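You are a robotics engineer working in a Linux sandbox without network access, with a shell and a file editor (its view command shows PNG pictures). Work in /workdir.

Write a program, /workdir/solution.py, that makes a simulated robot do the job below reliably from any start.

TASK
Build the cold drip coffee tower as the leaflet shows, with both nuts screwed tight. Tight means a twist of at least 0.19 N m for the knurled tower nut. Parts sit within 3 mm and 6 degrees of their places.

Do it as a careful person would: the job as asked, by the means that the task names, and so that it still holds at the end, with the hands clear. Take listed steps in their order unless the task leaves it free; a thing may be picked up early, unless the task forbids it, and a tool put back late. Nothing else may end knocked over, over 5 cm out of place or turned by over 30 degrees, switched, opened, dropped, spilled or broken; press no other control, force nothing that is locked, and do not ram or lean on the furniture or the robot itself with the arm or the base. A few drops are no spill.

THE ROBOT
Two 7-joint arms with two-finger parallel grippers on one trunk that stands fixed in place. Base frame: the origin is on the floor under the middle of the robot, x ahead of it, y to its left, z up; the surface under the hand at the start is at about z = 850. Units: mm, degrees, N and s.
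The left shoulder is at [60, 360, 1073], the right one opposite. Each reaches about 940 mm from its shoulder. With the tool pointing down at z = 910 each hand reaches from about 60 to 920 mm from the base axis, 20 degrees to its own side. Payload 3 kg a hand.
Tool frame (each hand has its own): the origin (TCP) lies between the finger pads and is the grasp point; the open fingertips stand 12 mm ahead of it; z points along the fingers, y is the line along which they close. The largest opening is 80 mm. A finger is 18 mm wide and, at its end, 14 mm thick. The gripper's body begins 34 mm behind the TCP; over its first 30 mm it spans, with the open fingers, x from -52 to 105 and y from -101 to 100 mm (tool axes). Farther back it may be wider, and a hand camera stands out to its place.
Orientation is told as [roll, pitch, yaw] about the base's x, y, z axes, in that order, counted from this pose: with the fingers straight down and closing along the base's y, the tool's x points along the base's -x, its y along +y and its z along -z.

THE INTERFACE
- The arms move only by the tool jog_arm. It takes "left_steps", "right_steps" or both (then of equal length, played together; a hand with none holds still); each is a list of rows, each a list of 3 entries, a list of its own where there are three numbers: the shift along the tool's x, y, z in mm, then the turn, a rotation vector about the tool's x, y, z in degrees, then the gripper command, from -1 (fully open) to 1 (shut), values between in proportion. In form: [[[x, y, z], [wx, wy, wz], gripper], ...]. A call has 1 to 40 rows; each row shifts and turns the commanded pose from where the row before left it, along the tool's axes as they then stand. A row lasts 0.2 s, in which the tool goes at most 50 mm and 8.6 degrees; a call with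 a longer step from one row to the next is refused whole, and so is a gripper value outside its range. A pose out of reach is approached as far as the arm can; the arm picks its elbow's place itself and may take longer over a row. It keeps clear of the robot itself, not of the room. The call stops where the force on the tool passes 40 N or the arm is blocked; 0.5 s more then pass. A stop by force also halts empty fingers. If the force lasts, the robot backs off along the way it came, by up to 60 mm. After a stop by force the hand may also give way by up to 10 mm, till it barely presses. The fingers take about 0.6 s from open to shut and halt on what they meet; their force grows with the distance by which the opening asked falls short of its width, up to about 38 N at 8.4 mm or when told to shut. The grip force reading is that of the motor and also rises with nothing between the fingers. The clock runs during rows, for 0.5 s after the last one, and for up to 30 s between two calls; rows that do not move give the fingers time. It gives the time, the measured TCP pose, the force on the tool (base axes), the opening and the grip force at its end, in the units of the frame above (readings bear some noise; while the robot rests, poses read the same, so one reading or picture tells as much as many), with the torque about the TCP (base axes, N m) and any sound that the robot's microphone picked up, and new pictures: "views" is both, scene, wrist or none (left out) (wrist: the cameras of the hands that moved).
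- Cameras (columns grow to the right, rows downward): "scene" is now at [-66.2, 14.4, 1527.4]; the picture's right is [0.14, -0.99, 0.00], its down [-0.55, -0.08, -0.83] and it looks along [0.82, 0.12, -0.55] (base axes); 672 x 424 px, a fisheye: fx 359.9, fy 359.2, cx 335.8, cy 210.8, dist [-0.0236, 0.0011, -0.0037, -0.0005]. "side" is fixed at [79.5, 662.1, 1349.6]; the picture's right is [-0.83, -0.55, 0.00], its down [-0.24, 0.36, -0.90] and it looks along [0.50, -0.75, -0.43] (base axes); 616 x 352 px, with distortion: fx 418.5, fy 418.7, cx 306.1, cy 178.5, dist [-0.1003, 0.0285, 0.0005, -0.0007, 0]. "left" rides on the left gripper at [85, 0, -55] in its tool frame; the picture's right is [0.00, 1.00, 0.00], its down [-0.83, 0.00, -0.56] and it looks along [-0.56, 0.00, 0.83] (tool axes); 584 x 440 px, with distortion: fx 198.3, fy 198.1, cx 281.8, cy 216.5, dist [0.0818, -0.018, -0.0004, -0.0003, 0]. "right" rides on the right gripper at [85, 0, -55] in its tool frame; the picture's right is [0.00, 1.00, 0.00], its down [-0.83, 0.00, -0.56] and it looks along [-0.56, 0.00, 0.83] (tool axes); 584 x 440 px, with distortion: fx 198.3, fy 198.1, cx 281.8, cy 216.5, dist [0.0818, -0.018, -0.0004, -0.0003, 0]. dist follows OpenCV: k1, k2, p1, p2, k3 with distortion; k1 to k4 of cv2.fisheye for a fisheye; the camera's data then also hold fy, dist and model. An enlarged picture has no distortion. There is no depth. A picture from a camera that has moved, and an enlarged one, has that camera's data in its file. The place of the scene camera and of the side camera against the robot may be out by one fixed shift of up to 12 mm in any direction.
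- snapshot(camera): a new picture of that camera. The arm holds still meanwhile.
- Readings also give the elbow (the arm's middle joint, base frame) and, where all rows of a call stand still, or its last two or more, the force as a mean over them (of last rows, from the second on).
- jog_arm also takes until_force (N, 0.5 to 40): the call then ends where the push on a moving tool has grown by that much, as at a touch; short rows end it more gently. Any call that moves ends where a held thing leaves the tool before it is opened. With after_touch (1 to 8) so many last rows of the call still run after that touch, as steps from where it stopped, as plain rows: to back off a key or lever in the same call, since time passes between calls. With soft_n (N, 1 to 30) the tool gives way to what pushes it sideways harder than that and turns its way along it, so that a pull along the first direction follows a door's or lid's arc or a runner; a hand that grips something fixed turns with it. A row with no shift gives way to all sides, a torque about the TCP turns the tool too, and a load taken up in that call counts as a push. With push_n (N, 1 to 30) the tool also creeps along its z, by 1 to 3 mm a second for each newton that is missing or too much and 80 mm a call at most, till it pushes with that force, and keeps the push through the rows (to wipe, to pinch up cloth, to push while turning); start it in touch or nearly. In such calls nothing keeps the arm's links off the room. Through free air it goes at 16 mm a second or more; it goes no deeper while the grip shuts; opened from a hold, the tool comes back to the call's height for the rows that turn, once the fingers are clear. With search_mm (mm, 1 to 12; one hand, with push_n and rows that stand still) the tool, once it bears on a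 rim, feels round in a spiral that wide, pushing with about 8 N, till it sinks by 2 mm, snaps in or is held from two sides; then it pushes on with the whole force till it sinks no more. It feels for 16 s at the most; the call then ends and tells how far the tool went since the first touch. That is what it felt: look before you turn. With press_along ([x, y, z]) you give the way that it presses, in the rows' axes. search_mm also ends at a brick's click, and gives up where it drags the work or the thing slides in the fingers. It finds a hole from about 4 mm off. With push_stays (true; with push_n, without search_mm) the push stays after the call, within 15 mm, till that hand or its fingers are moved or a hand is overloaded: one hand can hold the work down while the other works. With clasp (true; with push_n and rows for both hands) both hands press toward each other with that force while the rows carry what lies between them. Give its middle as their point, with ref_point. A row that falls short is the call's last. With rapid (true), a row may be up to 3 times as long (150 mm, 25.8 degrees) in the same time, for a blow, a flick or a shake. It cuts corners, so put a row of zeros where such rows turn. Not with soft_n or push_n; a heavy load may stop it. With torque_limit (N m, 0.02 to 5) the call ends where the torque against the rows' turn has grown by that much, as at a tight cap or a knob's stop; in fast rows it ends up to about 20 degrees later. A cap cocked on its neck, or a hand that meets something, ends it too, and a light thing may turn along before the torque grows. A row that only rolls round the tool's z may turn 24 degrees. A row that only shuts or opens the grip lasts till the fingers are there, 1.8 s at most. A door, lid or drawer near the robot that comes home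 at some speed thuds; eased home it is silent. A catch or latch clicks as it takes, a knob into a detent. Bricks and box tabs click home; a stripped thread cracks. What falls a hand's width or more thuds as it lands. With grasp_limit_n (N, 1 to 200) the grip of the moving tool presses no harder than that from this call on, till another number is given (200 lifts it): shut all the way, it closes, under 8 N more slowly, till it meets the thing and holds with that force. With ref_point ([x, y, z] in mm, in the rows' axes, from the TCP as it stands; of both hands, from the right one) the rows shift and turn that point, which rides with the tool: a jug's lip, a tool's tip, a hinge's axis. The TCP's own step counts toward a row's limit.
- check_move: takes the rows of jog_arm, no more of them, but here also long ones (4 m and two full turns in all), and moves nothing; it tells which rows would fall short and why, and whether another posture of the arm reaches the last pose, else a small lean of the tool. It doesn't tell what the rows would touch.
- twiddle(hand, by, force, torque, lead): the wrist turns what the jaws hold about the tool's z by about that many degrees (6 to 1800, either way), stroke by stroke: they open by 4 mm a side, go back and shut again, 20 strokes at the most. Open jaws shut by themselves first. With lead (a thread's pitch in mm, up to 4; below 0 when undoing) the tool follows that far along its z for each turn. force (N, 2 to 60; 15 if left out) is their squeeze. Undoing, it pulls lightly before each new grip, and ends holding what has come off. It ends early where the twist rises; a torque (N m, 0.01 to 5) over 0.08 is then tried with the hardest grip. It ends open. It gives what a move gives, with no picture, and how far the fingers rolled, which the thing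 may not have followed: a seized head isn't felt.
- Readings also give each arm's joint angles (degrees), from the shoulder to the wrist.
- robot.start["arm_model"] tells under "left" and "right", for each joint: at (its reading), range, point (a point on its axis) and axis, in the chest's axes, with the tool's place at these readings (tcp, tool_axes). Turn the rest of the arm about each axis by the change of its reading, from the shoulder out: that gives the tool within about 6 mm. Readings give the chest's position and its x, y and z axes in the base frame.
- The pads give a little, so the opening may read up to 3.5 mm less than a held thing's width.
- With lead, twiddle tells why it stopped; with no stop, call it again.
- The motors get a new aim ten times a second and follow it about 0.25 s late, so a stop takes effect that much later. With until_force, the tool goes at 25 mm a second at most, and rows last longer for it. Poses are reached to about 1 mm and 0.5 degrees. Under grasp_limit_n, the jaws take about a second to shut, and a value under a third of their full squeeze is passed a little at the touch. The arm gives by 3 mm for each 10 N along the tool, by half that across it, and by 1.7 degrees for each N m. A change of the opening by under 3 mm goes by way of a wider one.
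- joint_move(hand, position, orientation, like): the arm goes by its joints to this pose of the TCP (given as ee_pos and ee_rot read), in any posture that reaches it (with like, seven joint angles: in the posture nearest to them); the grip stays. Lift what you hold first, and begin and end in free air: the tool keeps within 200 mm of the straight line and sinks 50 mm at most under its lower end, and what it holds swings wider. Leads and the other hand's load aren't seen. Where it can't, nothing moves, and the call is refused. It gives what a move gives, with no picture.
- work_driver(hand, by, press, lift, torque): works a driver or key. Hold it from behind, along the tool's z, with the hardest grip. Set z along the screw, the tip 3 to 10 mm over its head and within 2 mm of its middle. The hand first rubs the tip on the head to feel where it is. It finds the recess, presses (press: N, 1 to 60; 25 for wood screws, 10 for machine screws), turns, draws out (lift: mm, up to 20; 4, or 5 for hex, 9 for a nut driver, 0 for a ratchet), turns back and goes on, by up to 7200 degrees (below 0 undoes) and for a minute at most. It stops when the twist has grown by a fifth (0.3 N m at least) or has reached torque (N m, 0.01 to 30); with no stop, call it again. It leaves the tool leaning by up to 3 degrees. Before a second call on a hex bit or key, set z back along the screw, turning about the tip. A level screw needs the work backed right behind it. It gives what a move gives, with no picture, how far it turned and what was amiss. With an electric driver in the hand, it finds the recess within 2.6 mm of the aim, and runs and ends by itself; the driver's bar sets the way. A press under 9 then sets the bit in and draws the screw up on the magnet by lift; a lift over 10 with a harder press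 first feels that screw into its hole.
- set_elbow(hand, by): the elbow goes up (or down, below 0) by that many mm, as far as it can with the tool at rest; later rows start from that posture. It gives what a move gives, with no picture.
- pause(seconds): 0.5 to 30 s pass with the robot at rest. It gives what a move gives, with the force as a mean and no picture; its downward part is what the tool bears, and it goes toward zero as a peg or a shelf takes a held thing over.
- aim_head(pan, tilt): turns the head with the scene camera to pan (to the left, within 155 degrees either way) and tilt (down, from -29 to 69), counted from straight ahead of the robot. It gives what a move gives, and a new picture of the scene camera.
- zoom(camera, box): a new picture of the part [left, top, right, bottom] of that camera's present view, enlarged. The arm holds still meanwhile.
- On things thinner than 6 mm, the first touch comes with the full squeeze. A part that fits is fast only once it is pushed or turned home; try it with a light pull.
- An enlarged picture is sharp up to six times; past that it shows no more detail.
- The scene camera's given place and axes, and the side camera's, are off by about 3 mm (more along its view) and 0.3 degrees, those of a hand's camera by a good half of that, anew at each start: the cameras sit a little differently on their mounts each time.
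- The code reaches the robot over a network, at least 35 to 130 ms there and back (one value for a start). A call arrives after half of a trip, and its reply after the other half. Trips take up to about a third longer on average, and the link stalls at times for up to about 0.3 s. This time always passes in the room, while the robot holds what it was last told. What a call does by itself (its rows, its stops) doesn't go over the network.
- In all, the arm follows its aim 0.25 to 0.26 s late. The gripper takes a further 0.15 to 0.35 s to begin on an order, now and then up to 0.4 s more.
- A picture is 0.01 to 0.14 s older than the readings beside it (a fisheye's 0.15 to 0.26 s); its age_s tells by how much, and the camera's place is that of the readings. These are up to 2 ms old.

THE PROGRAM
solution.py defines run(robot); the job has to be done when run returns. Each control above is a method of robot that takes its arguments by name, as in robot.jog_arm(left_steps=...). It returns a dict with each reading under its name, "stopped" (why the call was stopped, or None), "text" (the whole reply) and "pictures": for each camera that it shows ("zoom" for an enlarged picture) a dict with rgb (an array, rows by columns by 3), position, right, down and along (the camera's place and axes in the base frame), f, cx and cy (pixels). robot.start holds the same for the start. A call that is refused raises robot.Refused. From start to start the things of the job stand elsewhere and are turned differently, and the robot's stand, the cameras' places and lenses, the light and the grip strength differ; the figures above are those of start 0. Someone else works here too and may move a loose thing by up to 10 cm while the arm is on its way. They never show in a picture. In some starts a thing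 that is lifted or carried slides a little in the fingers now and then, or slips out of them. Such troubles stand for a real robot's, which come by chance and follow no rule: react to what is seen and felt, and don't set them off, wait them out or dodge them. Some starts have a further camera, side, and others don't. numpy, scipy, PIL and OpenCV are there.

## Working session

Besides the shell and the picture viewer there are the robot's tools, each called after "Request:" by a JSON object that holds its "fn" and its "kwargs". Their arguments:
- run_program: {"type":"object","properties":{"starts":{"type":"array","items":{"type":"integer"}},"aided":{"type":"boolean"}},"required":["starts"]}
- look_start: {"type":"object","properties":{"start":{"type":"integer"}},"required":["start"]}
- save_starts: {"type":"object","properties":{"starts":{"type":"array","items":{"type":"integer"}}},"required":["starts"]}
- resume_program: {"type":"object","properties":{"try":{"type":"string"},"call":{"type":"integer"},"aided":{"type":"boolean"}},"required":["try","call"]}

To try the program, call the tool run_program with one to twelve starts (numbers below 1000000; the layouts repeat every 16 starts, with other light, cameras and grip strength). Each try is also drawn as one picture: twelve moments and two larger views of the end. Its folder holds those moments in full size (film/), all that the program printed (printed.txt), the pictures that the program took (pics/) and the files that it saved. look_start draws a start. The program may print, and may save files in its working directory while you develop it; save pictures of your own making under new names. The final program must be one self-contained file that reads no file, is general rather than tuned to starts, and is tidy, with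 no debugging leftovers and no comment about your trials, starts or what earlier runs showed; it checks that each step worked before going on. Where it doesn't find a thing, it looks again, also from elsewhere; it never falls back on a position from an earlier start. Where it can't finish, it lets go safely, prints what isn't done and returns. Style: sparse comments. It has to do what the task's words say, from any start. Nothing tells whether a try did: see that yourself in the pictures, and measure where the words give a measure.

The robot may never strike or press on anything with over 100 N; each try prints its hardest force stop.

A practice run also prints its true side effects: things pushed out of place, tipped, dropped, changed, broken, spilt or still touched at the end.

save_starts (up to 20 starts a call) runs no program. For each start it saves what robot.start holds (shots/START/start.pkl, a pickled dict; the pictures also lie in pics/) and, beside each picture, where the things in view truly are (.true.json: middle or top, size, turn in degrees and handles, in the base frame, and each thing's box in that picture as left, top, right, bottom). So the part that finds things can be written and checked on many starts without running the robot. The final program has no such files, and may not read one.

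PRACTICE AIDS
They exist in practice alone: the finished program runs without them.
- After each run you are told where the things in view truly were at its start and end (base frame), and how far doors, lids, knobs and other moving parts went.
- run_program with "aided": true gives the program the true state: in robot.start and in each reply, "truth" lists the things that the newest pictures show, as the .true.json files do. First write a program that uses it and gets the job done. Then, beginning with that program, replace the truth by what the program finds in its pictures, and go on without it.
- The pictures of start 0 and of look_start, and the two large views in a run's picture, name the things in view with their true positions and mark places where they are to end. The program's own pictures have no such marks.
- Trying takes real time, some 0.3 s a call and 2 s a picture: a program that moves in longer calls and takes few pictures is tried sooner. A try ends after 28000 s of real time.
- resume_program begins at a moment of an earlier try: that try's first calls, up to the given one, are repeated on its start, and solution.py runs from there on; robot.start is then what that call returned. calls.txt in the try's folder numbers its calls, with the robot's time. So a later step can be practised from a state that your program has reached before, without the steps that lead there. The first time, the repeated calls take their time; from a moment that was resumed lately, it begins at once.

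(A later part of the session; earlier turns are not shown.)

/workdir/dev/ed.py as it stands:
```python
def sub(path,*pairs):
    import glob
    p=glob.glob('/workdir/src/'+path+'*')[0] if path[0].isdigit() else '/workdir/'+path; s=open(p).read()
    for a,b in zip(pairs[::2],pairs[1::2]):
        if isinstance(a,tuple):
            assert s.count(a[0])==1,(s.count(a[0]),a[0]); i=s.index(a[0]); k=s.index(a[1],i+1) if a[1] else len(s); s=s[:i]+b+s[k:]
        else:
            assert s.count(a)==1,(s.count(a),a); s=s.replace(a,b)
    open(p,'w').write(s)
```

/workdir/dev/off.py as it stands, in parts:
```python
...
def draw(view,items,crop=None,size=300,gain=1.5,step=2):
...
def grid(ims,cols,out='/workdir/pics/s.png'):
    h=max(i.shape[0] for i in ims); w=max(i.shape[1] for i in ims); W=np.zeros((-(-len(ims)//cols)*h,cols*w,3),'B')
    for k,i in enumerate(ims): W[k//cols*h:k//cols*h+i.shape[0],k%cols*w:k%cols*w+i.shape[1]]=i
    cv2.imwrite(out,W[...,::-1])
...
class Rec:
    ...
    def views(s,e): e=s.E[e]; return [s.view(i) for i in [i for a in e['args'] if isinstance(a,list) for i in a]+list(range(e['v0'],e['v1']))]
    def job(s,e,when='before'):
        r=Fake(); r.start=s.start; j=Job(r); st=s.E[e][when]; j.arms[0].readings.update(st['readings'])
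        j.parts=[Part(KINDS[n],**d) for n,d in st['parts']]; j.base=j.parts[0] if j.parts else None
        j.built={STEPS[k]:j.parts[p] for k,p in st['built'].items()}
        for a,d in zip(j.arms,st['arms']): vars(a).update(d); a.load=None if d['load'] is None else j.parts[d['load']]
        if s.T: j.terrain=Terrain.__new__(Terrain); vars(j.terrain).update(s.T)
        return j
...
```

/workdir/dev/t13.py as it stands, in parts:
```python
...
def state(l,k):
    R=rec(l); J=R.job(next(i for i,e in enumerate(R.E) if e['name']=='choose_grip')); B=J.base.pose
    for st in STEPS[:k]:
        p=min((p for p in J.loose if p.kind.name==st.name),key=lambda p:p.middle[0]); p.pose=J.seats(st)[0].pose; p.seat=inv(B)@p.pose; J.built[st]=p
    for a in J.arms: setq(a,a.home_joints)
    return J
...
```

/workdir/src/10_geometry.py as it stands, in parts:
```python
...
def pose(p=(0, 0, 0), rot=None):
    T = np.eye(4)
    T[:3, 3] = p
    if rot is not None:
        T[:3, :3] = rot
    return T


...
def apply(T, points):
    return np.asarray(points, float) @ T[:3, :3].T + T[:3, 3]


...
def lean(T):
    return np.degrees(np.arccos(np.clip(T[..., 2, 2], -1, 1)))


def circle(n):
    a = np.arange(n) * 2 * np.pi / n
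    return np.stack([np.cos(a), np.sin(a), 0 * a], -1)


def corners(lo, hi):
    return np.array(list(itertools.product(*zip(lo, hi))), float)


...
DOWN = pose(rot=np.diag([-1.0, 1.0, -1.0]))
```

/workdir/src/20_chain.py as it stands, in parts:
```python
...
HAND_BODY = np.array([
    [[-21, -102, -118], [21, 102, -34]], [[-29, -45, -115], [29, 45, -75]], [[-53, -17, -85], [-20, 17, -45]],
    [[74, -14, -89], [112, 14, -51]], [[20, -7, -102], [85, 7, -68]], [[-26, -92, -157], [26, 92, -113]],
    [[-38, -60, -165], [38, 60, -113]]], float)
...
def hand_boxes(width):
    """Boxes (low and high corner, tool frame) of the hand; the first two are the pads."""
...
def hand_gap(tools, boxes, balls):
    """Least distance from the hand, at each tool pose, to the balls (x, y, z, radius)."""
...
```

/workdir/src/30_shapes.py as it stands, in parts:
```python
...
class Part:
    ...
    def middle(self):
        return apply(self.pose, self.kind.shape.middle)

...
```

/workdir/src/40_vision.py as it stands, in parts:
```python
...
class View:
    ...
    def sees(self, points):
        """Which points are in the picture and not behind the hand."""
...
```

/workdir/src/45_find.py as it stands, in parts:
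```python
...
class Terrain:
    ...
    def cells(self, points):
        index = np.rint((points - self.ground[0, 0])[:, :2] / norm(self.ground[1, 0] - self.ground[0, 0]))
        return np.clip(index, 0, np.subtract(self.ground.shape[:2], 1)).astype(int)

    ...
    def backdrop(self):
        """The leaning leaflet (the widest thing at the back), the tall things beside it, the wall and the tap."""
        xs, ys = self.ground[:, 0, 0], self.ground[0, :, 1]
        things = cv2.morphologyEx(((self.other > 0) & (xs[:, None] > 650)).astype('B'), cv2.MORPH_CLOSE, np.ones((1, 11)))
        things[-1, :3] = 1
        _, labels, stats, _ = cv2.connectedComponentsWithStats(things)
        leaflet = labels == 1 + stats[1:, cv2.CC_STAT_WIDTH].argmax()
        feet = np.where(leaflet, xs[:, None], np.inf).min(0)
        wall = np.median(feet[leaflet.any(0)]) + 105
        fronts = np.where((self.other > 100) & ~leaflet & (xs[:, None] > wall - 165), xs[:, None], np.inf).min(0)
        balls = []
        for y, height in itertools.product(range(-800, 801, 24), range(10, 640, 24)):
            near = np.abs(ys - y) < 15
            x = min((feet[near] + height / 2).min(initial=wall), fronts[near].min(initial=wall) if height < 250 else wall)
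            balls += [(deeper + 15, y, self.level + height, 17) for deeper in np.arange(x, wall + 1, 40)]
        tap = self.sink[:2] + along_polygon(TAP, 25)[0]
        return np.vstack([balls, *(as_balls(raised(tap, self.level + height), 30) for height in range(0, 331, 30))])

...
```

```bash
cd /workdir && dev/mv 033_start1 582 598; W=170 dev/lg 033_start1 | awk '/TEST DROP tank/{f=1} f' | grep -v -E "refit|! pick" | head -14; sed -n '1,/^class Terrain/p' src/45_find.py
```

```text
582 joint l 0 [581.4 325.4 1306.8] [-1.0 -7.0 -35.7] F [0.3 0.4 0.4] w 24.1 
583 joint l 0 [359.1 480.3 1289.5] [-0.1 -0.3 -0.1] F [0.2 0.6 0.0] w 24.1 
584 joint r 0 [637.1 -401.1 1198.2] [0.3 0.2 56.7] F [-0.2 -0.4 0.2] w 61.3 
585 joint r 0 [792.9 -186.9 943.9] [0.3 -0.6 112.9] F [1.2 0.3 -0.3] w 61.3 
586 < observe True d[-0.66 0.45 0.31] r[-0.28 -0.25 -0.25] [809.6 -227.6 856.3] lean 89.8 yaw 108.3 TE [0.7 -0.5 0.5] tilt 90 yaw -157.0
587 jog_a r 12 uf4 [792.6 -185.9 921.6] [-0.3 -0.4 113.0] F [0.9 -0.4 0.5] w 27.1 stopped in row 7 (right hand): th
588 jog_a r 3 [791.8 -186.6 943.6] [0.3 -0.5 112.5] F [-1.0 0.3 0.4] w 27.1 
588 ! pick Trouble('the hand met something on its way to the column')
588 ! fit_in Trouble('the hand met something on its way to the column')
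588 < choose_grip right part [809.6 -227.6 856.3] lean 89.8 yaw 108.3 grasp [-7. -0. 45.] lean 90.0 yaw 0.0 tool [792.2 -186.2 863.5] lean 179.
589 joint r 0 [616.7 -228.1 1307.4] [0.4 0.1 22.7] F [-0.9 0.5 -0.6] w 27.1 
590 joint r 0 [792.4 -186.3 943.2] [0.0 0.3 -67.4] F [0.1 0.1 0.3] w 27.1 
591 < observe True d[0.57 -0.77 0.04] r[-0.04 -0.02 -0.09] [810.2 -228.4 856.4] lean 89.8 yaw 107.4 TE [0.1 0.3 0.5] tilt 90 yaw -157.0
592 jog_a r 12 uf4 [793.4 -186.8 922.0] [0.2 0.3 -67.3] F [-0.1 -0.3 0.8] w 27.1 stopped in row 7 (right hand): the
593 jog_a r 3 [792.1 -186.9 943.5] [0.1 0.3 -67.3] F [-0.3 -0.6 0.3] w 27.1 
593 ! pick Trouble('the hand met something on its way to the column')
593 ! fit_in Trouble('the hand met something on its way to the column')
593 < choose_grip right part [810.2 -228.4 856.4] lean 89.8 yaw 107.4 grasp [-9.4 -0. 70.5] lean 60.0 yaw -180.0 tool [783. -163.4 866.] lean 1
594 joint r 0 [798.6 -200.8 935.0] [0.0 30.0 -67.3] F [-0.7 0.2 0.6] w 27.1 
595 < observe True d[-0.08 0.18 -0.04] r[0.04 0.02 0.16] [810.1 -228.2 856.3] lean 89.8 yaw 108.4 TE [0.3 0.2 0.5] tilt 90 yaw -157.0
596 jog_a r 12 uf4 [798.8 -198.9 934.3] [0.2 30.0 -67.2] F [0.4 0.3 1.9] w 27.1 stopped in row 3 (right hand): the f
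597 jog_a r 1 [798.0 -201.5 934.3] [0.1 30.0 -67.2] F [-0.5 0.6 -0.5] w 27.1 
597 ! pick Trouble('the hand met something on its way to the column')
597 ! fit_in Trouble('the hand met something on its way to the column')
597 < choose_grip right part [810.1 -228.2 856.3] lean 89.8 yaw 108.4 grasp [-7. -0. 45.] lean 90.0 yaw -180.0 tool [792.7 -186.8 863.5] lean 1
598 joint r 0 [793.1 -186.9 943.4] [-0.1 -0.2 113.0] F [0.6 -0.3 -0.1] w 27.1 
1057 1603.5 ! fit_in Trouble('TEST DROP tank on tower')
1069 1619.5 < inspect False [0. 1.4 255.] lean 0.1 yaw 0.1 TE [244.2 -409.2 -271.6] tilt 90 yaw -172.0
1069 1619.5 < search_tower 
1076 1630.2 < search_near 
1124 1679.2 < search_near 
1124 1679.2 < search_all 
1124 1679.2 > fit_in E413 ('step' 15 'tank')
1124 1679.2 < choose_grip right part [879. -427. 877.] lean 89.2 yaw 83.1 grasp [-46.5 -0.4 58.6] lean 86.4 yaw 54.1 tool [871.4 -369.6 924.3] lean 144.0 yaw -165.0 q [-1
1126 1693.3 < observe True d[0.73 0.07 0.26] r[-0.33 -0.01 -0.37] [879.8 -426.9 877.2] lean 89.5 yaw 77.1 TE [-1.8 -0.7 1.4] tilt 90 yaw -172.0
1128 1696.5 < observe True d[-1.4 -0.27 0.94] r[-0.07 -0.03 -0.08] [878.4 -427.2 878.2] lean 89.6 yaw 70.9 TE [-0.5 -0.4 0.5] tilt 90 yaw -172.0
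1137 1718.7 < search_near 
1137 1718.7 > fit_in E420 ('step' 15 'tank')
1137 1718.7 < choose_grip right part [868.5 -430.3 877.7] lean 89.6 yaw 83.4 grasp [-6.1 2.8 87.3] lean 115.0 yaw 155.1 tool [852.3 -344.5 884.4] lean 145.5 yaw -92.3 q [
1139 1730.0 < observe True d[0.07 -0.3 0.92] r[-1.14 -0.07 -0.67] [868.6 -430.6 878.6] lean 90.7 yaw -80.4 TE [-0. 0. -0.] tilt 90 yaw -172.0
# ---------------------------------------------------------------- finding the parts

def ground_grid(low, high, level, grain=3):
    x, y = np.mgrid[low[0]:high[0]:grain, low[1]:high[1]:grain]
    return np.dstack([x, y, np.full(x.shape, level)]).astype(float)


def tone_map(views, tones, ground):
    """The share of the views that show one of these colours at each point."""
    votes, seen = 0, 0
    for view in views:
        shown, uv = view.sees(ground), view.project(ground)
        votes, seen = votes + shown * np.max([sample(view.tones[t], uv) for t in tones], 0), seen + shown
    return (votes / np.maximum(seen, min(2, len(views)))).astype('f')


def resting(shape, rot, point):
    """The pose with that rotation whose middle is over the point and whose lowest spot is level with it."""
    return pose(point - np.r_[apply(rot, shape.middle)[:2], apply(rot, shape.skin)[:, 2].min()]) @ rot


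def sightings(shape, rots, share, ground, count):
    """Places where the colour map looks like the shape's footprint: for each, poses from likely to unlikely."""
    grain = norm(ground[1, 0] - ground[0, 0])
    half, maps = int((shape.size + 18) / grain), []
    for rot in rots:
        mask = np.zeros((2 * half + 1,) * 2, 'f')
        mask[tuple(np.rint(apply(rot, shape.skin - shape.middle)[:, :2] / grain).astype(int).T + half)] = 1
        mask = cv2.morphologyEx(mask, cv2.MORPH_CLOSE, np.ones((3, 3)))
        around = cv2.dilate(mask, np.ones((11, 11))) - cv2.dilate(mask, np.ones((3, 3)))
        maps.append(cv2.filter2D(share ** 2, -1, mask / mask.sum() - around / around.sum()))
    maps = np.array(maps)
    best = maps.max(0)
    tops = (best == cv2.dilate(best, np.ones((11, 11)))) & (best > 0.12)
    for top in np.argwhere(tops)[np.argsort(-best[tops])[:count]]:
        window = tuple(slice(max(i - 4, 0), i + 5) for i in top)
        scores, points = maps[(..., *window)].reshape(len(rots), -1), ground[window].reshape(-1, 3)
        yield [resting(shape, rots[i], points[scores[i].argmax()]) for i in np.argsort(-scores.max(1))]


def merit(shape, T, views, screens=()):
    return edge_match(shape, T, views, screens) * np.sqrt(tone_match(shape, T, views))


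def settle(shape, guesses, views, spread, screens=(), trusted=1):
    """The best fit that the guesses lead to, the first few also without a wide search: its merit and pose."""
    frames = [T @ pose(shape.middle) for T in guesses]
    rough = [(*seek(shape, T, views, spread, frame, screens), frame) for T, frame in zip(guesses, frames)]
    fine = [polish(shape, T, views, spread, frame, screens, (0.8, 0.4, 0.2))
            for T, _, frame in sorted(rough, key=lambda fit: -fit[1])[:3]]
    fine += [polish(shape, T, views, spread, frame, screens) for T, frame in zip(guesses[:trusted], frames)]
    return max(((merit(shape, T, views, screens), T) for T in fine), key=lambda fit: fit[0])


def find_knob(T, views, screens=()):
    """The valve's pose, spun to where its knob shows, and how clearly it does."""
    spins = [T @ turn(angle * Z) for angle in range(0, 360, 8)]
    screens = (*screens, (VALVE_BODY, T))
    scores = [edge_match(KNOB, S @ KNOB_PLACE, views, screens, 1) * tone_match(KNOB, S @ KNOB_PLACE, views) for S in spins]
    T = spins[np.argmax(scores)]
    knob = polish(KNOB, T @ KNOB_PLACE, views, (FIXED,) * 5 + (4,), T, screens)
    return knob @ inv(KNOB_PLACE), max(scores)


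def fit_loose(kind, guesses, views, floors, screens=(), slack=4):
    """The pose of a part that lies about, and how sure that is (about 1 for a clear sighting)."""
    shape = VALVE_BODY if kind.shape is VALVE else kind.shape
    tilt = 0.1 if shape is BASE else min(14, 70 * slack / shape.size)
    spin = 1.5 * slack if kind.period == 180 else FIXED
    close = slack < 3
    score, T = settle(shape, guesses, views, (slack, slack, slack, tilt, tilt, spin), screens, close)
    if len(views) == 1:  # one picture tells little about the distance
        ray = apply(T, shape.middle) - views[0].eye
        T = pose(ray * apply(guesses[0] - T, shape.middle)[2] / ray[2]) @ T
    flats = [about(apply(S, shape.middle), align(S[:3, 2] * np.sign(S[2, 2]), Z)) @ S
             for S in (*guesses[:close], T) if abs(S[2, 2]) > 0.96 and not kind.period]
    flats = [shift(z=gap) @ S for S in flats for gap in floors - apply(S, shape.skin)[:, 2].min() if abs(gap) < 6]
    if flats:
        fit = settle(shape, flats, views, (2, 2, 0.4, 0.1, 0.1, FIXED), screens, len(flats))
        if fit[0] > (0.7 if len(floors) == 1 else 0.92) * score:
            score, T = fit
    if kind.shape is VALVE and score > 0.4 * kind.usual:
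        spun, clarity = find_knob(T, views, screens)
        T = spun if clarity > 0.06 else T
    return score / kind.usual, T


def candidates(kind, views, ground, count, screens=(), leans=(0,)):
    """Possible poses of that kind of part over the ground grid, each with how sure it is."""
    shape = VALVE_BODY if kind.shape is VALVE else kind.shape
    found = []
    for tilt in leans:
        stride = 360 if tilt % 180 == 0 else 50 if shape.size < 20 or tilt < 30 else 20
        spins = range(0, 180, 10) if kind.period == 180 else range(0, 345, stride)
        rots = [turn(spin * Z) @ turn(tilt * Y) for spin in spins]
        heights = apply(rots[0], shape.solids[0][0].skin)[:, 2] - apply(rots[0], shape.skin)[:, 2].min()
        foot = 0 if shape is BASE else 12 if kind.period == 180 else TRAY / 2
        height = 30 if shape.tones == ['glass'] else np.percentile(heights, 70)
        share = tone_map(views, shape.tones[:2], ground + (foot + height) * Z)
        seen = [poses[:7 if tilt else 2] for poses in sightings(shape, rots, share, ground + foot * Z, 8 * count)]
        further = sorted(seen[count:] if tilt in kind.leans else [],
                         key=lambda poses: -max(tone_match(shape, T, views) for T in poses[:4]))
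        found += [fit_loose(kind, guesses, views, ground[0, 0, 2] + [0, TRAY], screens, 6 if shape.size > 40 else 4)
                  for guesses in seen[:count] + further[:count]]
    return found


def overlap(a, b):
    """Whether much of either part lies within the other's bounds."""
    for one, other in ((a, b), (b, a)):
        points, (low, high) = apply(inv(one.pose), other.skin), one.kind.shape.solids[0][0].bounds
        if ((points > low - 1) & (points < high + (1, 1, 10))).all(1).mean() > 0.35:
            return True
    return False


def possible(part, known, floor):
    """Whether there is room for the part there, given the known parts, of which the base is the first."""
    skin, tower = part.skin, [p for p in known if p.seat is not None]
    own = apply(inv(known[0].pose), skin)
    sunk = (np.abs(own) < (82, 47, DECK - 3)).all(1) | (skin[:, 2] < min(floor - 6, known[0].pose[2, 3] - 5))
    touching = cKDTree(np.vstack([p.skin for p in tower])).query(skin)[0] < 3.2
    return sunk.mean() < 0.05 and touching.mean() < 0.55 and not any(overlap(part, p) for p in known if p not in tower)


def identify(kinds, views, grounds, known, screens=(), least=0.52):
    """As many of the listed kinds of part as the views show, apart from the known parts."""
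    offers, found = [], {}
    for stage, odds in enumerate((1, 0.92, 0.85)):
        for kind in dict.fromkeys(kinds):
            leans = ((0,), kind.leans, range(15, 180, 15) if kind.leans else ())[stage]
            sure = sum(part.kind is kind and (score > 0.62 if stage == 2 else score > 0.75 and lean(part.pose) < 6)
                       for part, score in found.items())
            if sure < kinds.count(kind):
                count = 7 if kind.shape in (NUT, COLUMN) else 4 if kind.shape.tones == ['glass'] else 3
                offers += [(score * odds, Part(kind, T)) for ground in grounds[:1 if stage == 2 else None] for score, T
                           in candidates(kind, views, ground, count if ground is grounds[0] else 1, screens, leans)]
        found = {}
        for score, part in sorted(offers, key=lambda offer: -offer[0]):
            if (score > least and sum(p.kind is part.kind for p in found) < kinds.count(part.kind)
                    and possible(part, [*known, *found], grounds[0][0, 0, 2])):
                found[part] = score
    return list(found)


def name_plate_shows(T, views):
    """The most brass that any view shows where the name plate should be."""
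    points = apply(T, NAME_PLATE)
    facing = [v for v in views if unit(v.eye - points[0]) @ T[:3, 1] < -0.2 and v.sees(points).mean() > 0.8]
    shares = [sample(v.tones['name plate'], v.project(points)).mean() for v in facing]
    return np.mean(shares) if shares else 0.35


class Terrain:
```

```bash
cd /workdir && cat > /tmp/w.py <<'EOF'
exec(open('/workdir/dev/off.py').read())
R=Rec('033_start1')
for e in (10,130,184,413,420):
    j=R.job(e); print(e,[(p.kind.name,p.middle.round(),round(lean(p.pose))) for p in j.loose if p.kind.name in('tank',)])
ims=[]
for e in (186,196,422,427):
  j=R.job(e,'after')
  for v in R.views(e)[:1]:
    print(e,R.E[e]['name'],[(t['name'],t['centre'],t['tilt']) for t in v.truth if 'water' in t['name']])
    ims.append(draw(v,[(p.kind.shape,p.pose) for p in j.loose if p.kind.name in('column','tank') and v.sees(p.middle)],size=400))
grid(ims,4)
EOF
python3 /tmp/w.py; dev/mv 033_start1 1137 1160 | cut -c1-140
```

```text
10 [('tank', array([638., -85., 896.]), 0)]
130 [('tank', array([638., -85., 896.]), 0)]
184 [('tank', array([638., -85., 896.]), 0)]
413 [('tank', array([ 873., -381.,  878.]), 89)]
420 [('tank', array([ 861., -385.,  878.]), 90)]
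186 pick [('water tank', [639.0, -85.0, 896.0], 0)]
1137 1718.7 < search_near 
1137 1718.7 < choose_grip right part [868.5 -430.3 877.7] lean 89.6 yaw 83.4 grasp [-6.1 2.8 87.3] lean 115.0 yaw 155.1 tool [852.3 -344.5 8
1138 1730.0 joint r 0 [816.9 -316.1 949.8] [-27.3 22.0 87.8] F [0.0 0.3 0.4] w 28.9 
1139 1730.0 fit tank 1.16
1139 1730.0 fit tank 0.88
1139 1730.0 < observe True d[0.07 -0.3 0.92] r[-1.14 -0.07 -0.67] [868.6 -430.6 878.6] lean 90.7 yaw -80.4 TE [-0. 0. -0.] tilt 90 yaw -172.
1140 1733.2 jog_a r 12 uf4 [837.2 -331.7 913.1] [-27.4 23.2 87.2] F [-0.5 -0.5 0.1] w 69.0 
1141 1733.2 fit tank 1.08
1141 1733.2 fit tank 0.55
1141 1733.2 < observe True d[-0.08 -0.26 -0.18] r[0.62 -0. 0.25] [868.5 -430.8 878.4] lean 90.1 yaw -37.2 TE [0.3 0.3 -0.3] tilt 90 yaw -172
1142 1735.2 jog_a r 10 uf4 [843.5 -337.5 903.1] [-27.5 22.6 87.2] F [0.4 -0.2 0.3] w 69.0 stopped in row 6 (right hand): t
1143 1737.0 jog_a r 6 [816.9 -315.0 948.9] [-27.0 22.3 88.0] F [0.0 0.4 -0.5] w 69.0 
1143 1737.0 ! pick Trouble('the hand met something on its way to the tank')
1143 1737.0 ! fit_in Trouble('the hand met something on its way to the tank')
1143 1737.0 < choose_grip right part [868.5 -430.8 878.4] lean 90.1 yaw -37.2 grasp [-6.3 2.9 81.3] lean 95.0 yaw -24.9 tool [853.6 -350.9 8
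1144 1745.5 joint r 0 [636.9 -336.7 1319.4] [-14.3 -23.2 8.6] F [0.1 0.0 0.3] w 69.0 
1145 1748.2 joint r 0 [819.4 -349.5 956.8] [25.0 -4.4 -83.7] F [0.8 -0.2 -0.8] w 69.0 
1146 1748.2 fit tank 1.01
1146 1748.2 fit tank 0.77
1146 1748.2 < observe True d[0.12 0.4 -0.45] r[0.56 0.08 0.04] [868.6 -430.4 878.] lean 89.6 yaw 84.9 TE [0.2 -0.1 -0.3] tilt 90 yaw -172.0
1147 1751.4 jog_a r 12 uf4 [838.5 -350.3 917.6] [25.0 -4.0 -83.6] F [-1.0 0.7 0.6] w 69.0 
1148 1751.4 fit tank 0.99
1148 1751.4 fit tank 0.65
1148 1751.4 < observe True d[-0.13 0.01 0.15] r[-0.12 -0.03 -0.04] [868.5 -430.4 878.1] lean 89.7 yaw 78.4 TE [0.3 -0.1 -0.4] tilt 90 yaw -1
1149 1754.1 jog_a r 10 uf4 [851.6 -350.7 892.6] [25.1 -3.9 -83.6] F [0.0 0.0 -0.1] w 69.0 stopped in row 9 (right hand): th
1150 1754.8 joint r 0 [854.2 -350.7 891.1] [26.2 -3.8 -83.7] F [-2.2 -0.8 6.5] w 69.0 
1151 1757.0 jog_a r 8 [819.7 -348.4 951.1] [23.9 -4.7 -83.6] F [-1.1 -0.5 -0.6] w 69.0 
1151 1757.0 ! pick Trouble('the hand met something on its way to the tank')
1151 1757.0 ! fit_in Trouble('the hand met something on its way to the tank')
1151 1757.0 < choose_grip right part [868.5 -430.4 878.1] lean 89.7 yaw 78.4 grasp [-6.3 2.9 90.5] lean 100.0 yaw 155.1 tool [852.3 -341.3 8
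1152 1769.1 joint r 0 [817.6 -333.3 956.7] [-25.3 8.8 94.2] F [-0.3 -0.1 0.0] w 69.0 
1153 1769.1 fit tank 1.15
1153 1769.1 fit tank 0.58
1153 1769.1 < observe True d[0.11 -0.5 0.23] r[-0.29 -0.01 -0.07] [868.6 -430.9 878.4] lean 90.0 yaw 32.4 TE [0.1 0.4 -0.4] tilt 90 yaw -172
1154 1772.3 jog_a r 12 uf4 [836.6 -338.1 916.7] [-25.4 8.7 94.1] F [0.0 -0.1 0.0] w 69.0 
1155 1772.3 fit tank 1.04
1155 1772.3 fit tank 0.67
1155 1772.3 < observe True d[-0.17 0.05 0.21] r[-0.04 -0.01 -0.01] [868.4 -430.9 878.6] lean 90.0 yaw 10.8 TE [0.3 0.4 -0.6] tilt 90 yaw -17
1156 1774.8 jog_a r 10 uf4 [847.4 -340.4 896.4] [-25.4 9.2 94.1] F [-0.3 0.9 0.2] w 69.0 stopped in row 8 (right hand): the
1157 1776.7 jog_a r 7 [817.1 -333.1 956.1] [-25.5 8.8 94.1] F [-0.7 -0.6 0.0] w 69.0 
1157 1776.7 ! pick Trouble('the hand met something on its way to the tank')
1157 1776.7 ! fit_in Trouble('the hand met something on its way to the tank')
1157 1776.7 < choose_grip right part [868.4 -430.9 878.6] lean 90.0 yaw 10.8 grasp [-6.2 2.9 91.] lean 110.0 yaw -24.9 tool [852.3 -341.2 88
1158 1787.8 joint r 0 [631.3 -339.9 1319.3] [-13.8 -22.3 7.0] F [1.1 -0.2 -1.2] w 69.0 
1159 1790.3 joint r 0 [817.7 -318.3 953.1] [26.4 -18.2 -90.5] F [0.3 1.2 -0.4] w 69.0 
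1160 1790.3 fit tank 1.01
1160 1790.3 fit tank 0.68
1160 1790.3 < observe True d[0.58 0.74 -0.24] r[0.3 0.01 0.16] [869. -430.1 878.3] lean 89.7 yaw 75.4 TE [-0.2 -0.4 -0.6] tilt 90 yaw -172.0Traceback (most recent call last):
  File "/tmp/w.py", line 10, in <module>
    ims.append(draw(v,[(p.kind.shape,p.pose) for p in j.loose if p.kind.name in('column','tank') and v.sees(p.middle)],size=400))
                                                                                                     ~~~~~~^^^^^^^^^^
  File "/workdir/src/40_vision.py", line 56, in sees
    shown[shown] = free
    ~~~~~^^^^^^^
TypeError: 'numpy.bool' object does not support item assignment
```

View /workdir/pics/s.png

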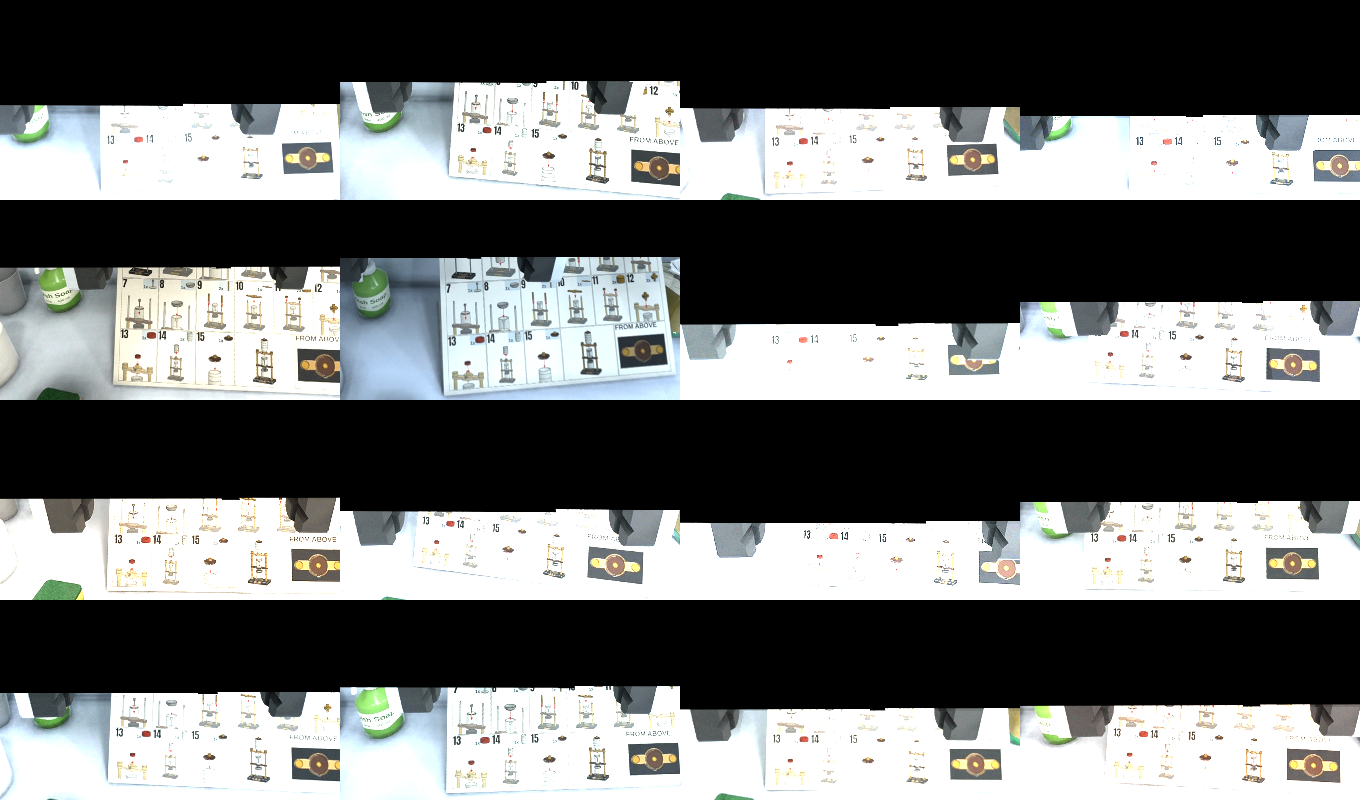

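```bash
cd /workdir && cat > /tmp/w.py <<'EOF'
exec(open('/workdir/dev/off.py').read())
R=Rec('033_start1')
j=R.job(184); t=j.terrain
ims=[draw(v,[],size=420) for e in (186,) for v in R.views(e)[:1]]+[draw(v,[],size=420) for e in range(413,420) if R.E[e]['name']=='search_near' for v in R.views(e)[:1]]
m=np.dstack([t.other*1.6,np.clip(t.heights,0,30)*8,(t.heights<0)*200]).astype('B')
b=t.backdrop; b=b[b[:,2]<865]
for c in t.cells(b[:,:3]): cv2.circle(m,(int(c[1]),int(c[0])),2,(255,255,255),-1)
ims.append(m[::-1,::-1].copy())
grid(ims,3)
EOF
python3 /tmp/w.py
```

```text
(no output)
```

View /workdir/pics/s.png

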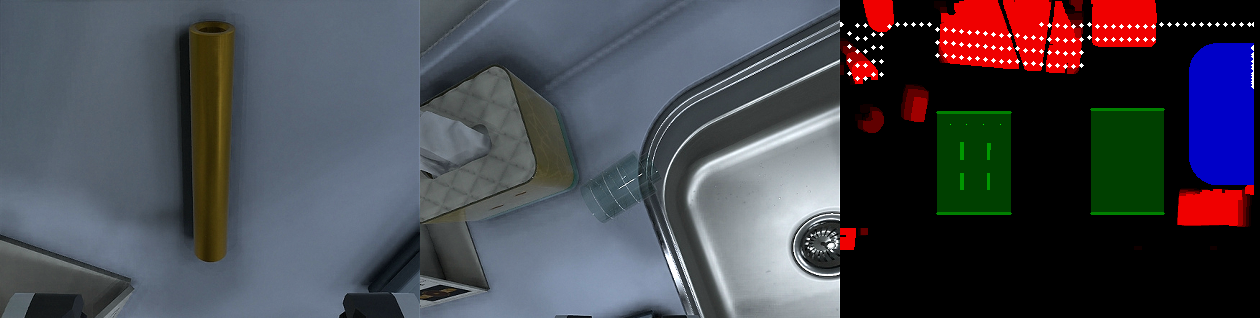

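```bash
cd /workdir && cat > /tmp/w.py <<'EOF'
exec(open('/workdir/dev/off.py').read())
R=Rec('033_start1')
j=R.job(184); t=j.terrain
b=t.backdrop; print(b[(b[:,1]<-90)&(b[:,1]>-380)&(b[:,2]<865)&(b[:,0]<930)][:,:2].T)
g=t.ground; xs=g[:,0,0]; ys=g[0,:,1]; m=(ys<-110)&(ys>-350)
print('   ',ys[m][::3].round().astype(int))
for i in np.flatnonzero(abs(xs-885)<15): print(round(xs[i]),' '.join(f'{v:4.0f}' for v in t.other[i,m][::3]))
import re
for l in open(R.d+'/log.txt'):
    if "'until_force': 4" in l and 'stopped' in l:
        v=[eval(x) for x in re.findall(r'\[[-0-9., ]+\]',l)]; T=pose(v[0],Rotation.from_euler('xyz',v[1],True).as_matrix())@DOWN
        print(l.split()[0],v[0],hand_gap(T[None],hand_boxes(30),b).round(1),hand_gap(T[None],hand_boxes(30),t.clutter).round(1), apply(T,corners(*HAND_BODY[0]))[:,0].max().round())
EOF
python3 /tmp/w.py
```

```text
[[ 899.  899.  899.  899.  899.  899.  899.  899.  905.  821.  861.  901.]
 [-320. -296. -272. -248. -224. -200. -176. -152. -128. -104. -104. -104.]]
    [-347 -338 -329 -320 -311 -302 -293 -284 -275 -266 -257 -248 -239 -230 -221 -212 -203 -194 -185 -176 -167 -158 -149 -140 -131 -122 -113]
873    0    0    0    0    0    0    0    0    0    0    0    0    0    0    0    0    0    0    0    0    0    0    0    0    0    0    0
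876    0    0    0    0    0    0    0    0    0    0    0    0    0    0    0    0    0    0    0    0    0    0    0    0    0    0    0
879    0    0    0    0  150  150  150  150  150  150  150  150  150  150  150  150  150  150  150  150  150  150    0    0    0    0    0
882    0    0    0    0  150  150  150  150  150  150  150  150  150  150  150  150  150  150  150  150  150  150  150    0    0    0    0
885    0    0    0  150  150  150  150  150  150  150  150  150  150  150  150  150  150  150  150  150  150  150  150  150    0    0    0
888    0    0    0  150  150  150  150  150  150  150  150  150  150  150  150  150  150  150  150  150  150  150  150  150    0    0    0
891    0    0    0  150  150  150  150  150  150  150  150  150  150  150  150  150  150  150  150  150  150  150  150  150    0    0    0
894    0    0    0  150  150  150  150  150  150  150  150  150  150  150  150  150  150  150  150  150  150  150  150  150    0    0    0
897    0    0    0  150  150  150  150  150  150  150  150  150  150  150  150  150  150  150  150  150  150  150  150  150    0    0    0
587 [792.6, -185.9, 921.6] [6.4] [0.] 895.0
592 [793.4, -186.8, 922.0] [7.5] [0.] 896.0
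596 [798.8, -198.9, 934.3] [6.6] [0.] 922.0
600 [792.5, -185.6, 921.2] [5.6] [0.] 894.0
605 [799.0, -202.0, 921.0] [6.6] [0.] 897.0
610 [798.4, -198.1, 933.9] [7.] [0.] 922.0
614 [792.8, -186.4, 920.9] [6.5] [0.] 895.0
619 [800.2, -203.1, 920.2] [7.2] [0.] 898.0
624 [799.2, -202.1, 920.2] [6.1] [0.] 898.0
629 [798.3, -198.9, 934.0] [7.3] [0.] 922.0
634 [799.0, -202.6, 919.3] [6.7] [0.] 897.0
639 [791.8, -186.0, 914.6] [6.3] [0.] 894.0
643 [798.8, -198.1, 933.8] [6.3] [0.] 922.0
650 [801.8, -209.8, 888.8] [6.5] [0.] 900.0
670 [457.8, -90.9, 863.8] [99.] [99.] 473.0
1142 [843.5, -337.5, 903.1] [8.8] [0.] 921.0
1149 [851.6, -350.7, 892.6] [2.2] [0.] 931.0
1156 [847.4, -340.4, 896.4] [3.5] [0.] 925.0
1163 [844.3, -336.2, 899.8] [7.7] [0.] 921.0
1170 [844.7, -337.8, 901.0] [7.6] [0.] 922.0
1177 [851.5, -351.2, 890.6] [2.4] [0.] 930.0
1184 [848.4, -340.6, 894.0] [3.4] [0.] 926.0
1191 [847.4, -337.5, 896.3] [6.2] [0.] 923.0
1198 [847.3, -340.2, 896.9] [5.2] [0.] 924.0
1205 [852.7, -350.6, 888.4] [0.] [0.] 932.0
```

```bash
cd /workdir && python3 - <<'EOF'
exec(open('/workdir/dev/ed.py').read())
sub('45', """        wall = np.median(feet[leaflet.any(0)]) + 105
""", """        foot = np.median(feet[leaflet.any(0)])
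        wall, span = foot + 105, ys[np.abs(feet - foot) < 35]
        beside = (ys < span.min() - 12) | (ys > span.max() + 12)
        leaflet[:, beside], feet[beside] = False, np.inf
""")
EOF
cat > dev/bd.py <<'EOF'
exec(open('/workdir/dev/t13.py').read().split('def moved')[0])
ims=[]
for l in range(16):
    t=state(l,0).terrain
    m=np.dstack([t.other*1.6,np.clip(t.heights,0,30)*8,(t.heights<0)*200]).astype('B')
    b=t.backdrop
    for c in t.cells(b[b[:,2]<865,:3]): cv2.circle(m,(int(c[1]),int(c[0])),1,(255,255,255),-1)
    for c in t.cells(b[abs(b[:,2]-1052)<12,:3]): cv2.circle(m,(int(c[1]),int(c[0])),2,(0,255,255),-1)
    ims.append(m[::-1,::-1][:130,20:380].copy())
grid(ims,4)
EOF
python3 dev/bd.py
```

```text
(no output)
```

View /workdir/pics/s.png

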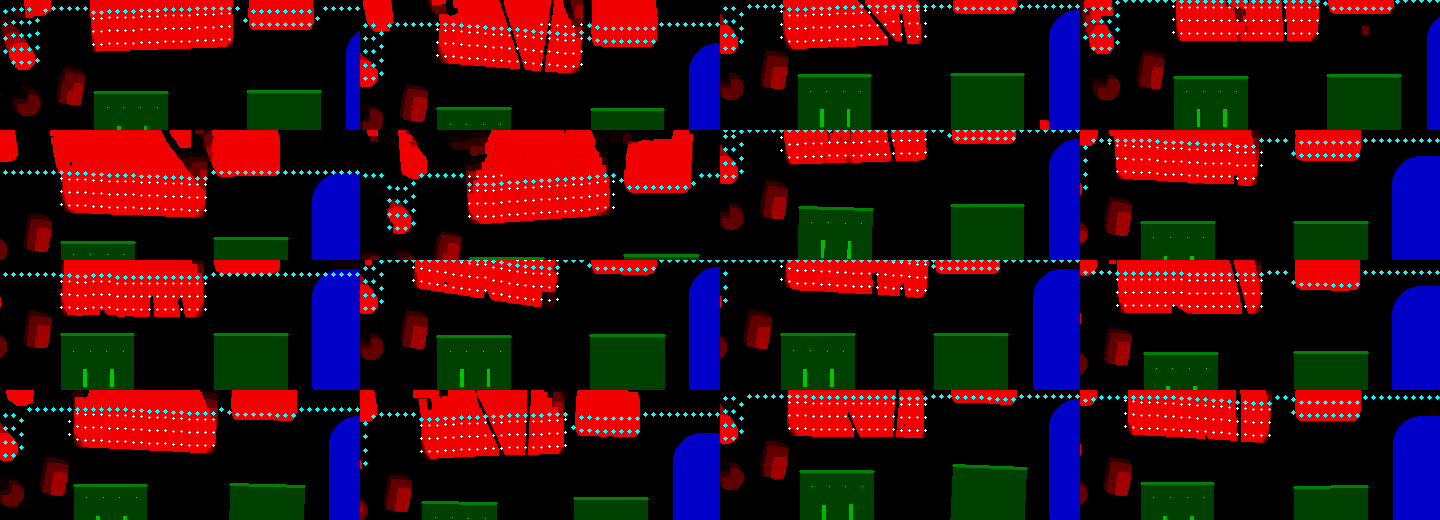

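```bash
cd /workdir && for r in runs/033_* runs/029_*; do W=170 dev/lg $(basename $r) | grep -E "TEST DROP|slipped|inspect|search_tower|choose_grip" | grep -B2 -A1 "search_tower" | awk -v r=$(basename $r) '/DROP|slipped/{d=$7" "$8} /inspect/{i=$0} /search_tower/{getline c; sub(/.*inspect/,"",i); sub(/.*part/,"",c); sub(/yaw.*/,"",c); gsub(/yaw [-0-9.]+/,"",i); print r,d,i,"=>",c}'; done
```

```text
033_start1 funnel on  False [-0.5 -0.5 89.1] lean 0.0  TE [-18. 0.6 7.5] tilt 0  =>  [609.4 26.1 946.3] lean 0.6 
033_start1 column on  False [62.3 0.4 24.] lean 0.0  TE [-44.5 109.5 -15.5] tilt 0  =>  [644.4 239.6 858.2] lean 0.0 
033_start1 filter on  False [0.3 0.7 138.] lean 0.0  TE [-72.6 277.4 -141.5] tilt 108  =>  [550. 281.8 879.9] lean 107.2 
033_start1 valve on  False [-1.2 -1.5 219.3] lean 0.1  TE [-19.6 -151.3 -227.9] tilt 53  =>  [638.4 -85.5 850.] lean 0.0 
033_start1 bung on  False [0.3 0. 253.7] lean 0.0  TE [-12.1 64. -248.5] tilt 150  =>  [616.9 87.1 855.7] lean 27.2 
033_start1 tank on  False [0. 1.4 255.] lean 0.1  TE [244.2 -409.2 -271.6] tilt 90  =>  [879. -427. 877.] lean 89.2 
033_start12 column on  False [-61.8 -0.4 23.8] lean 0.1  TE [-5.4 -123.7 0.8] tilt 0  =>  [695.9 300.9 857.5] lean 0.0 
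033_start12 grounds glass  True [-0.7 1. 124.3] lean 0.0  TE [0.4 -0.5 0.3] tilt 0  =>  [678.7 -381.1 849.6] lean 0.0 
033_start12 spreader on  False [-0.7 0.9 190.7] lean 0.0  TE [21.2 8.8 5.8] tilt 0  =>  [499.6 1.4 1046.4] lean 1.2 
033_start12 nut on  False [-62. 0. 251.1] lean 0.0   =>  [504.6 141.2 869.7] lean 88.5 
033_start13 funnel on  False [0.5 0.1 89.7] lean 0.0  TE [45.8 119.3 -81.2] tilt 163  =>  [674.3 161. 851.8] lean 12.1 
033_start13 column on  False [61.6 -0.7 23.9] lean 0.0  TE [-18.6 -34.5 -23.8] tilt 0  =>  [557.9 -24.3 851.] lean 0.3 
033_start13 column on  False [62.3 -0.8 134.3] lean 0.1  TE [-0. -0.4 -109.8] tilt 0  =>  [634.1 235.2 857.9] lean 0.0 
033_start13 column on  False [-61.8 -0.1 134.3] lean 0.1  TE [0.5 -0.3 -109.4] tilt 0  =>  [716.7 44.9 873.6] lean 0.0 
033_start13 nut on  False [62.5 -0. 251.1] lean 0.1   =>  [498. -17.6 850.5] lean 0.0 
033_start13 valve on  False [-0.2 0.1 219.4] lean 0.0  TE [-30.7 101.5 -225.1] tilt 90  =>  [578.5 127.5 870.1] lean 90.6 
033_start13 tank on  False [2.1 0.2 255.1] lean 0.1  TE [7409.8 -11259.7 -61186.4] tilt 142  =>  [578.5 127.5 870.1] lean 90.6 
033_start15 carafe on  True [0.1 0. 24.2] lean 0.0  TE [-0.2 0.1 0.3] tilt 0  =>  [468.2 27.6 849.9] lean 0.0 
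033_start15 column on  True [61.6 -0. 24.1] lean 0.0  TE [0.2 -0.1 0.4] tilt 0  =>  [694.7 290.5 858.5] lean 0.0 
033_start15 column on  False [-61.6 -0.4 24.] lean 0.0  TE [23.1 106.5 -15.4] tilt 0  =>  [694.6 240.5 858.4] lean 0.0 
033_start15 grounds glass  False [-0.1 -0.4 124.5] lean 0.0  TE [-3.2 73.6 -117.6] tilt 107  =>  [604.2 122.2 902.3] lean 107.5 
033_start15 filter on  False [0.8 -0. 138.1] lean 0.0  TE [-18.6 -6.2 57.7] tilt 0  =>  [590.7 76.7 1046.1] lean 0.1 
033_start15 column on  False [62. -0.5 133.9] lean 0.0  TE [0.7 -0.8 -109.8] tilt 0  =>  [610.7 -27. 857.] lean 69.4 
033_start15 column on  False [-62.5 0.3 134.2] lean 0.1  TE [-0.7 0.4 -109.6] tilt 0  =>  [692.3 -20.8 869.1] lean 77.8 
033_start15 pale shelf  False [0.6 0.4 233.8] lean 0.1  TE [-250. -69.2 -1083.3] tilt 0  =>  [692.3 -20.8 869.1] lean 77.8 
033_start3 funnel on  False [-0.1 0.7 89.1] lean 0.1  TE [100.1 13.3 -75.] tilt 44  =>  [744.9 90.1 858.4] lean 0.1 
033_start3 grounds glass  False [-0.6 0.4 123.8] lean 0.0  TE [56.2 85.6 -123.3] tilt 38  =>  [676.1 -0.3 859.3] lean 38.5 
033_start3 spreader on  False [-0.3 -0.8 190.8] lean 0.1  TE [58.1 -124.4 -182.6] tilt 0  =>  [678.3 -189.6 857.9] lean 0.0 
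033_start3 valve on  False [0.7 0.8 219.1] lean 0.0  TE [-59.8 -72. -220.3] tilt 131  =>  [553.5 -155.2 887.4] lean 131.7 
033_start4 grounds glass  False [-0.5 0.6 124.2] lean 0.1  TE [232.8 -95.4 -133.8] tilt 90  =>  [753.4 -40.4 875.5] lean 89.8 
033_start4 bung on  False [-0.9 -0.6 254.1] lean 0.0  TE [-0.5 -4. 8.7] tilt 33  =>  [512. 19.7 1113.] lean 32.4 
033_start4 lid on  False [2.2 -6.9 344.7] lean 16.5  TE [-0.1 0.3 -0.7] tilt 17  =>  [518.2 25. 1193.7] lean 16.5 
033_start6 carafe on  False [-4.5 -3.6 27.8] lean 8.4  TE [-0.7 -0.9 -0.1] tilt 8  => 
033_start7 column on  False [63.1 -0.4 24.3] lean 0.0  TE [-42.8 26.2 0.3] tilt 0  =>  [572.3 -10.8 874.] lean 0.1 
033_start7 dark shelf  False [-0.2 0.4 124.1] lean 0.0  TE [93.5 11.9 -123.1] tilt 180  =>  [765. -7.4 849.6] lean 0.0 
033_start7 column on  False [62.5 0.2 134.] lean 0.0  TE [0.5 0.6 -109.9] tilt 0  =>  [695. 290.6 858.] lean 0.0 
033_start7 pale shelf  False [0.8 -0. 233.8] lean 0.0  TE [112.8 -0.2 -233.] tilt 0  =>  [725.5 25.3 849.8] lean 0.0 
029_start4 column 78')  False [-62.5 -0.2 133.4] lean 0.1  TE [0.4 -0.1 -108.9] tilt 0  =>  [488.4 -153.1 866.] lean 90.3 
029_start5 funnel 120')  False [0.4 0.6 90.7] lean 0.0  TE [100.4 100.6 -84.6] tilt 169  =>  [592.6 -10. 877.9] lean 171.6 
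029_start6 column 72')  False [62.2 -0.4 24.7] lean 0.1  TE [-68.1 39. -67.3] tilt 90  =>  [742.5 235.1 858.] lean 0.0 
029_start6 nut 104')  False [62.6 -0.2 251.4] lean 0.1   =>  [488.8 39.4 849.1] lean 0.0 
029_start6 valve 75')  False [0.8 -1. 220.1] lean 0.0  TE [-132.1 -135.7 -218.4] tilt 90  =>  [525.9 -123. 877.9] lean 90.3 
029_start7 filter 60')  False [1.4 0.3 137.5] lean 0.0  TE [-167.3 -0.5 -137.7] tilt 0  =>  [444.9 24.3 849.5] lean 0.0 
029_start7 nut 100')  False [62. 0.5 251.] lean 0.1   =>  [576.2 173.3 857.1] lean 0.0 
029_start8 carafe 61')  False [-6.5 1.4 23.4] lean 15.2  TE [-103.5 -91.7 -22.6] tilt 78  =>  [546.7 -53.1 878.1] lean 79.0 
```

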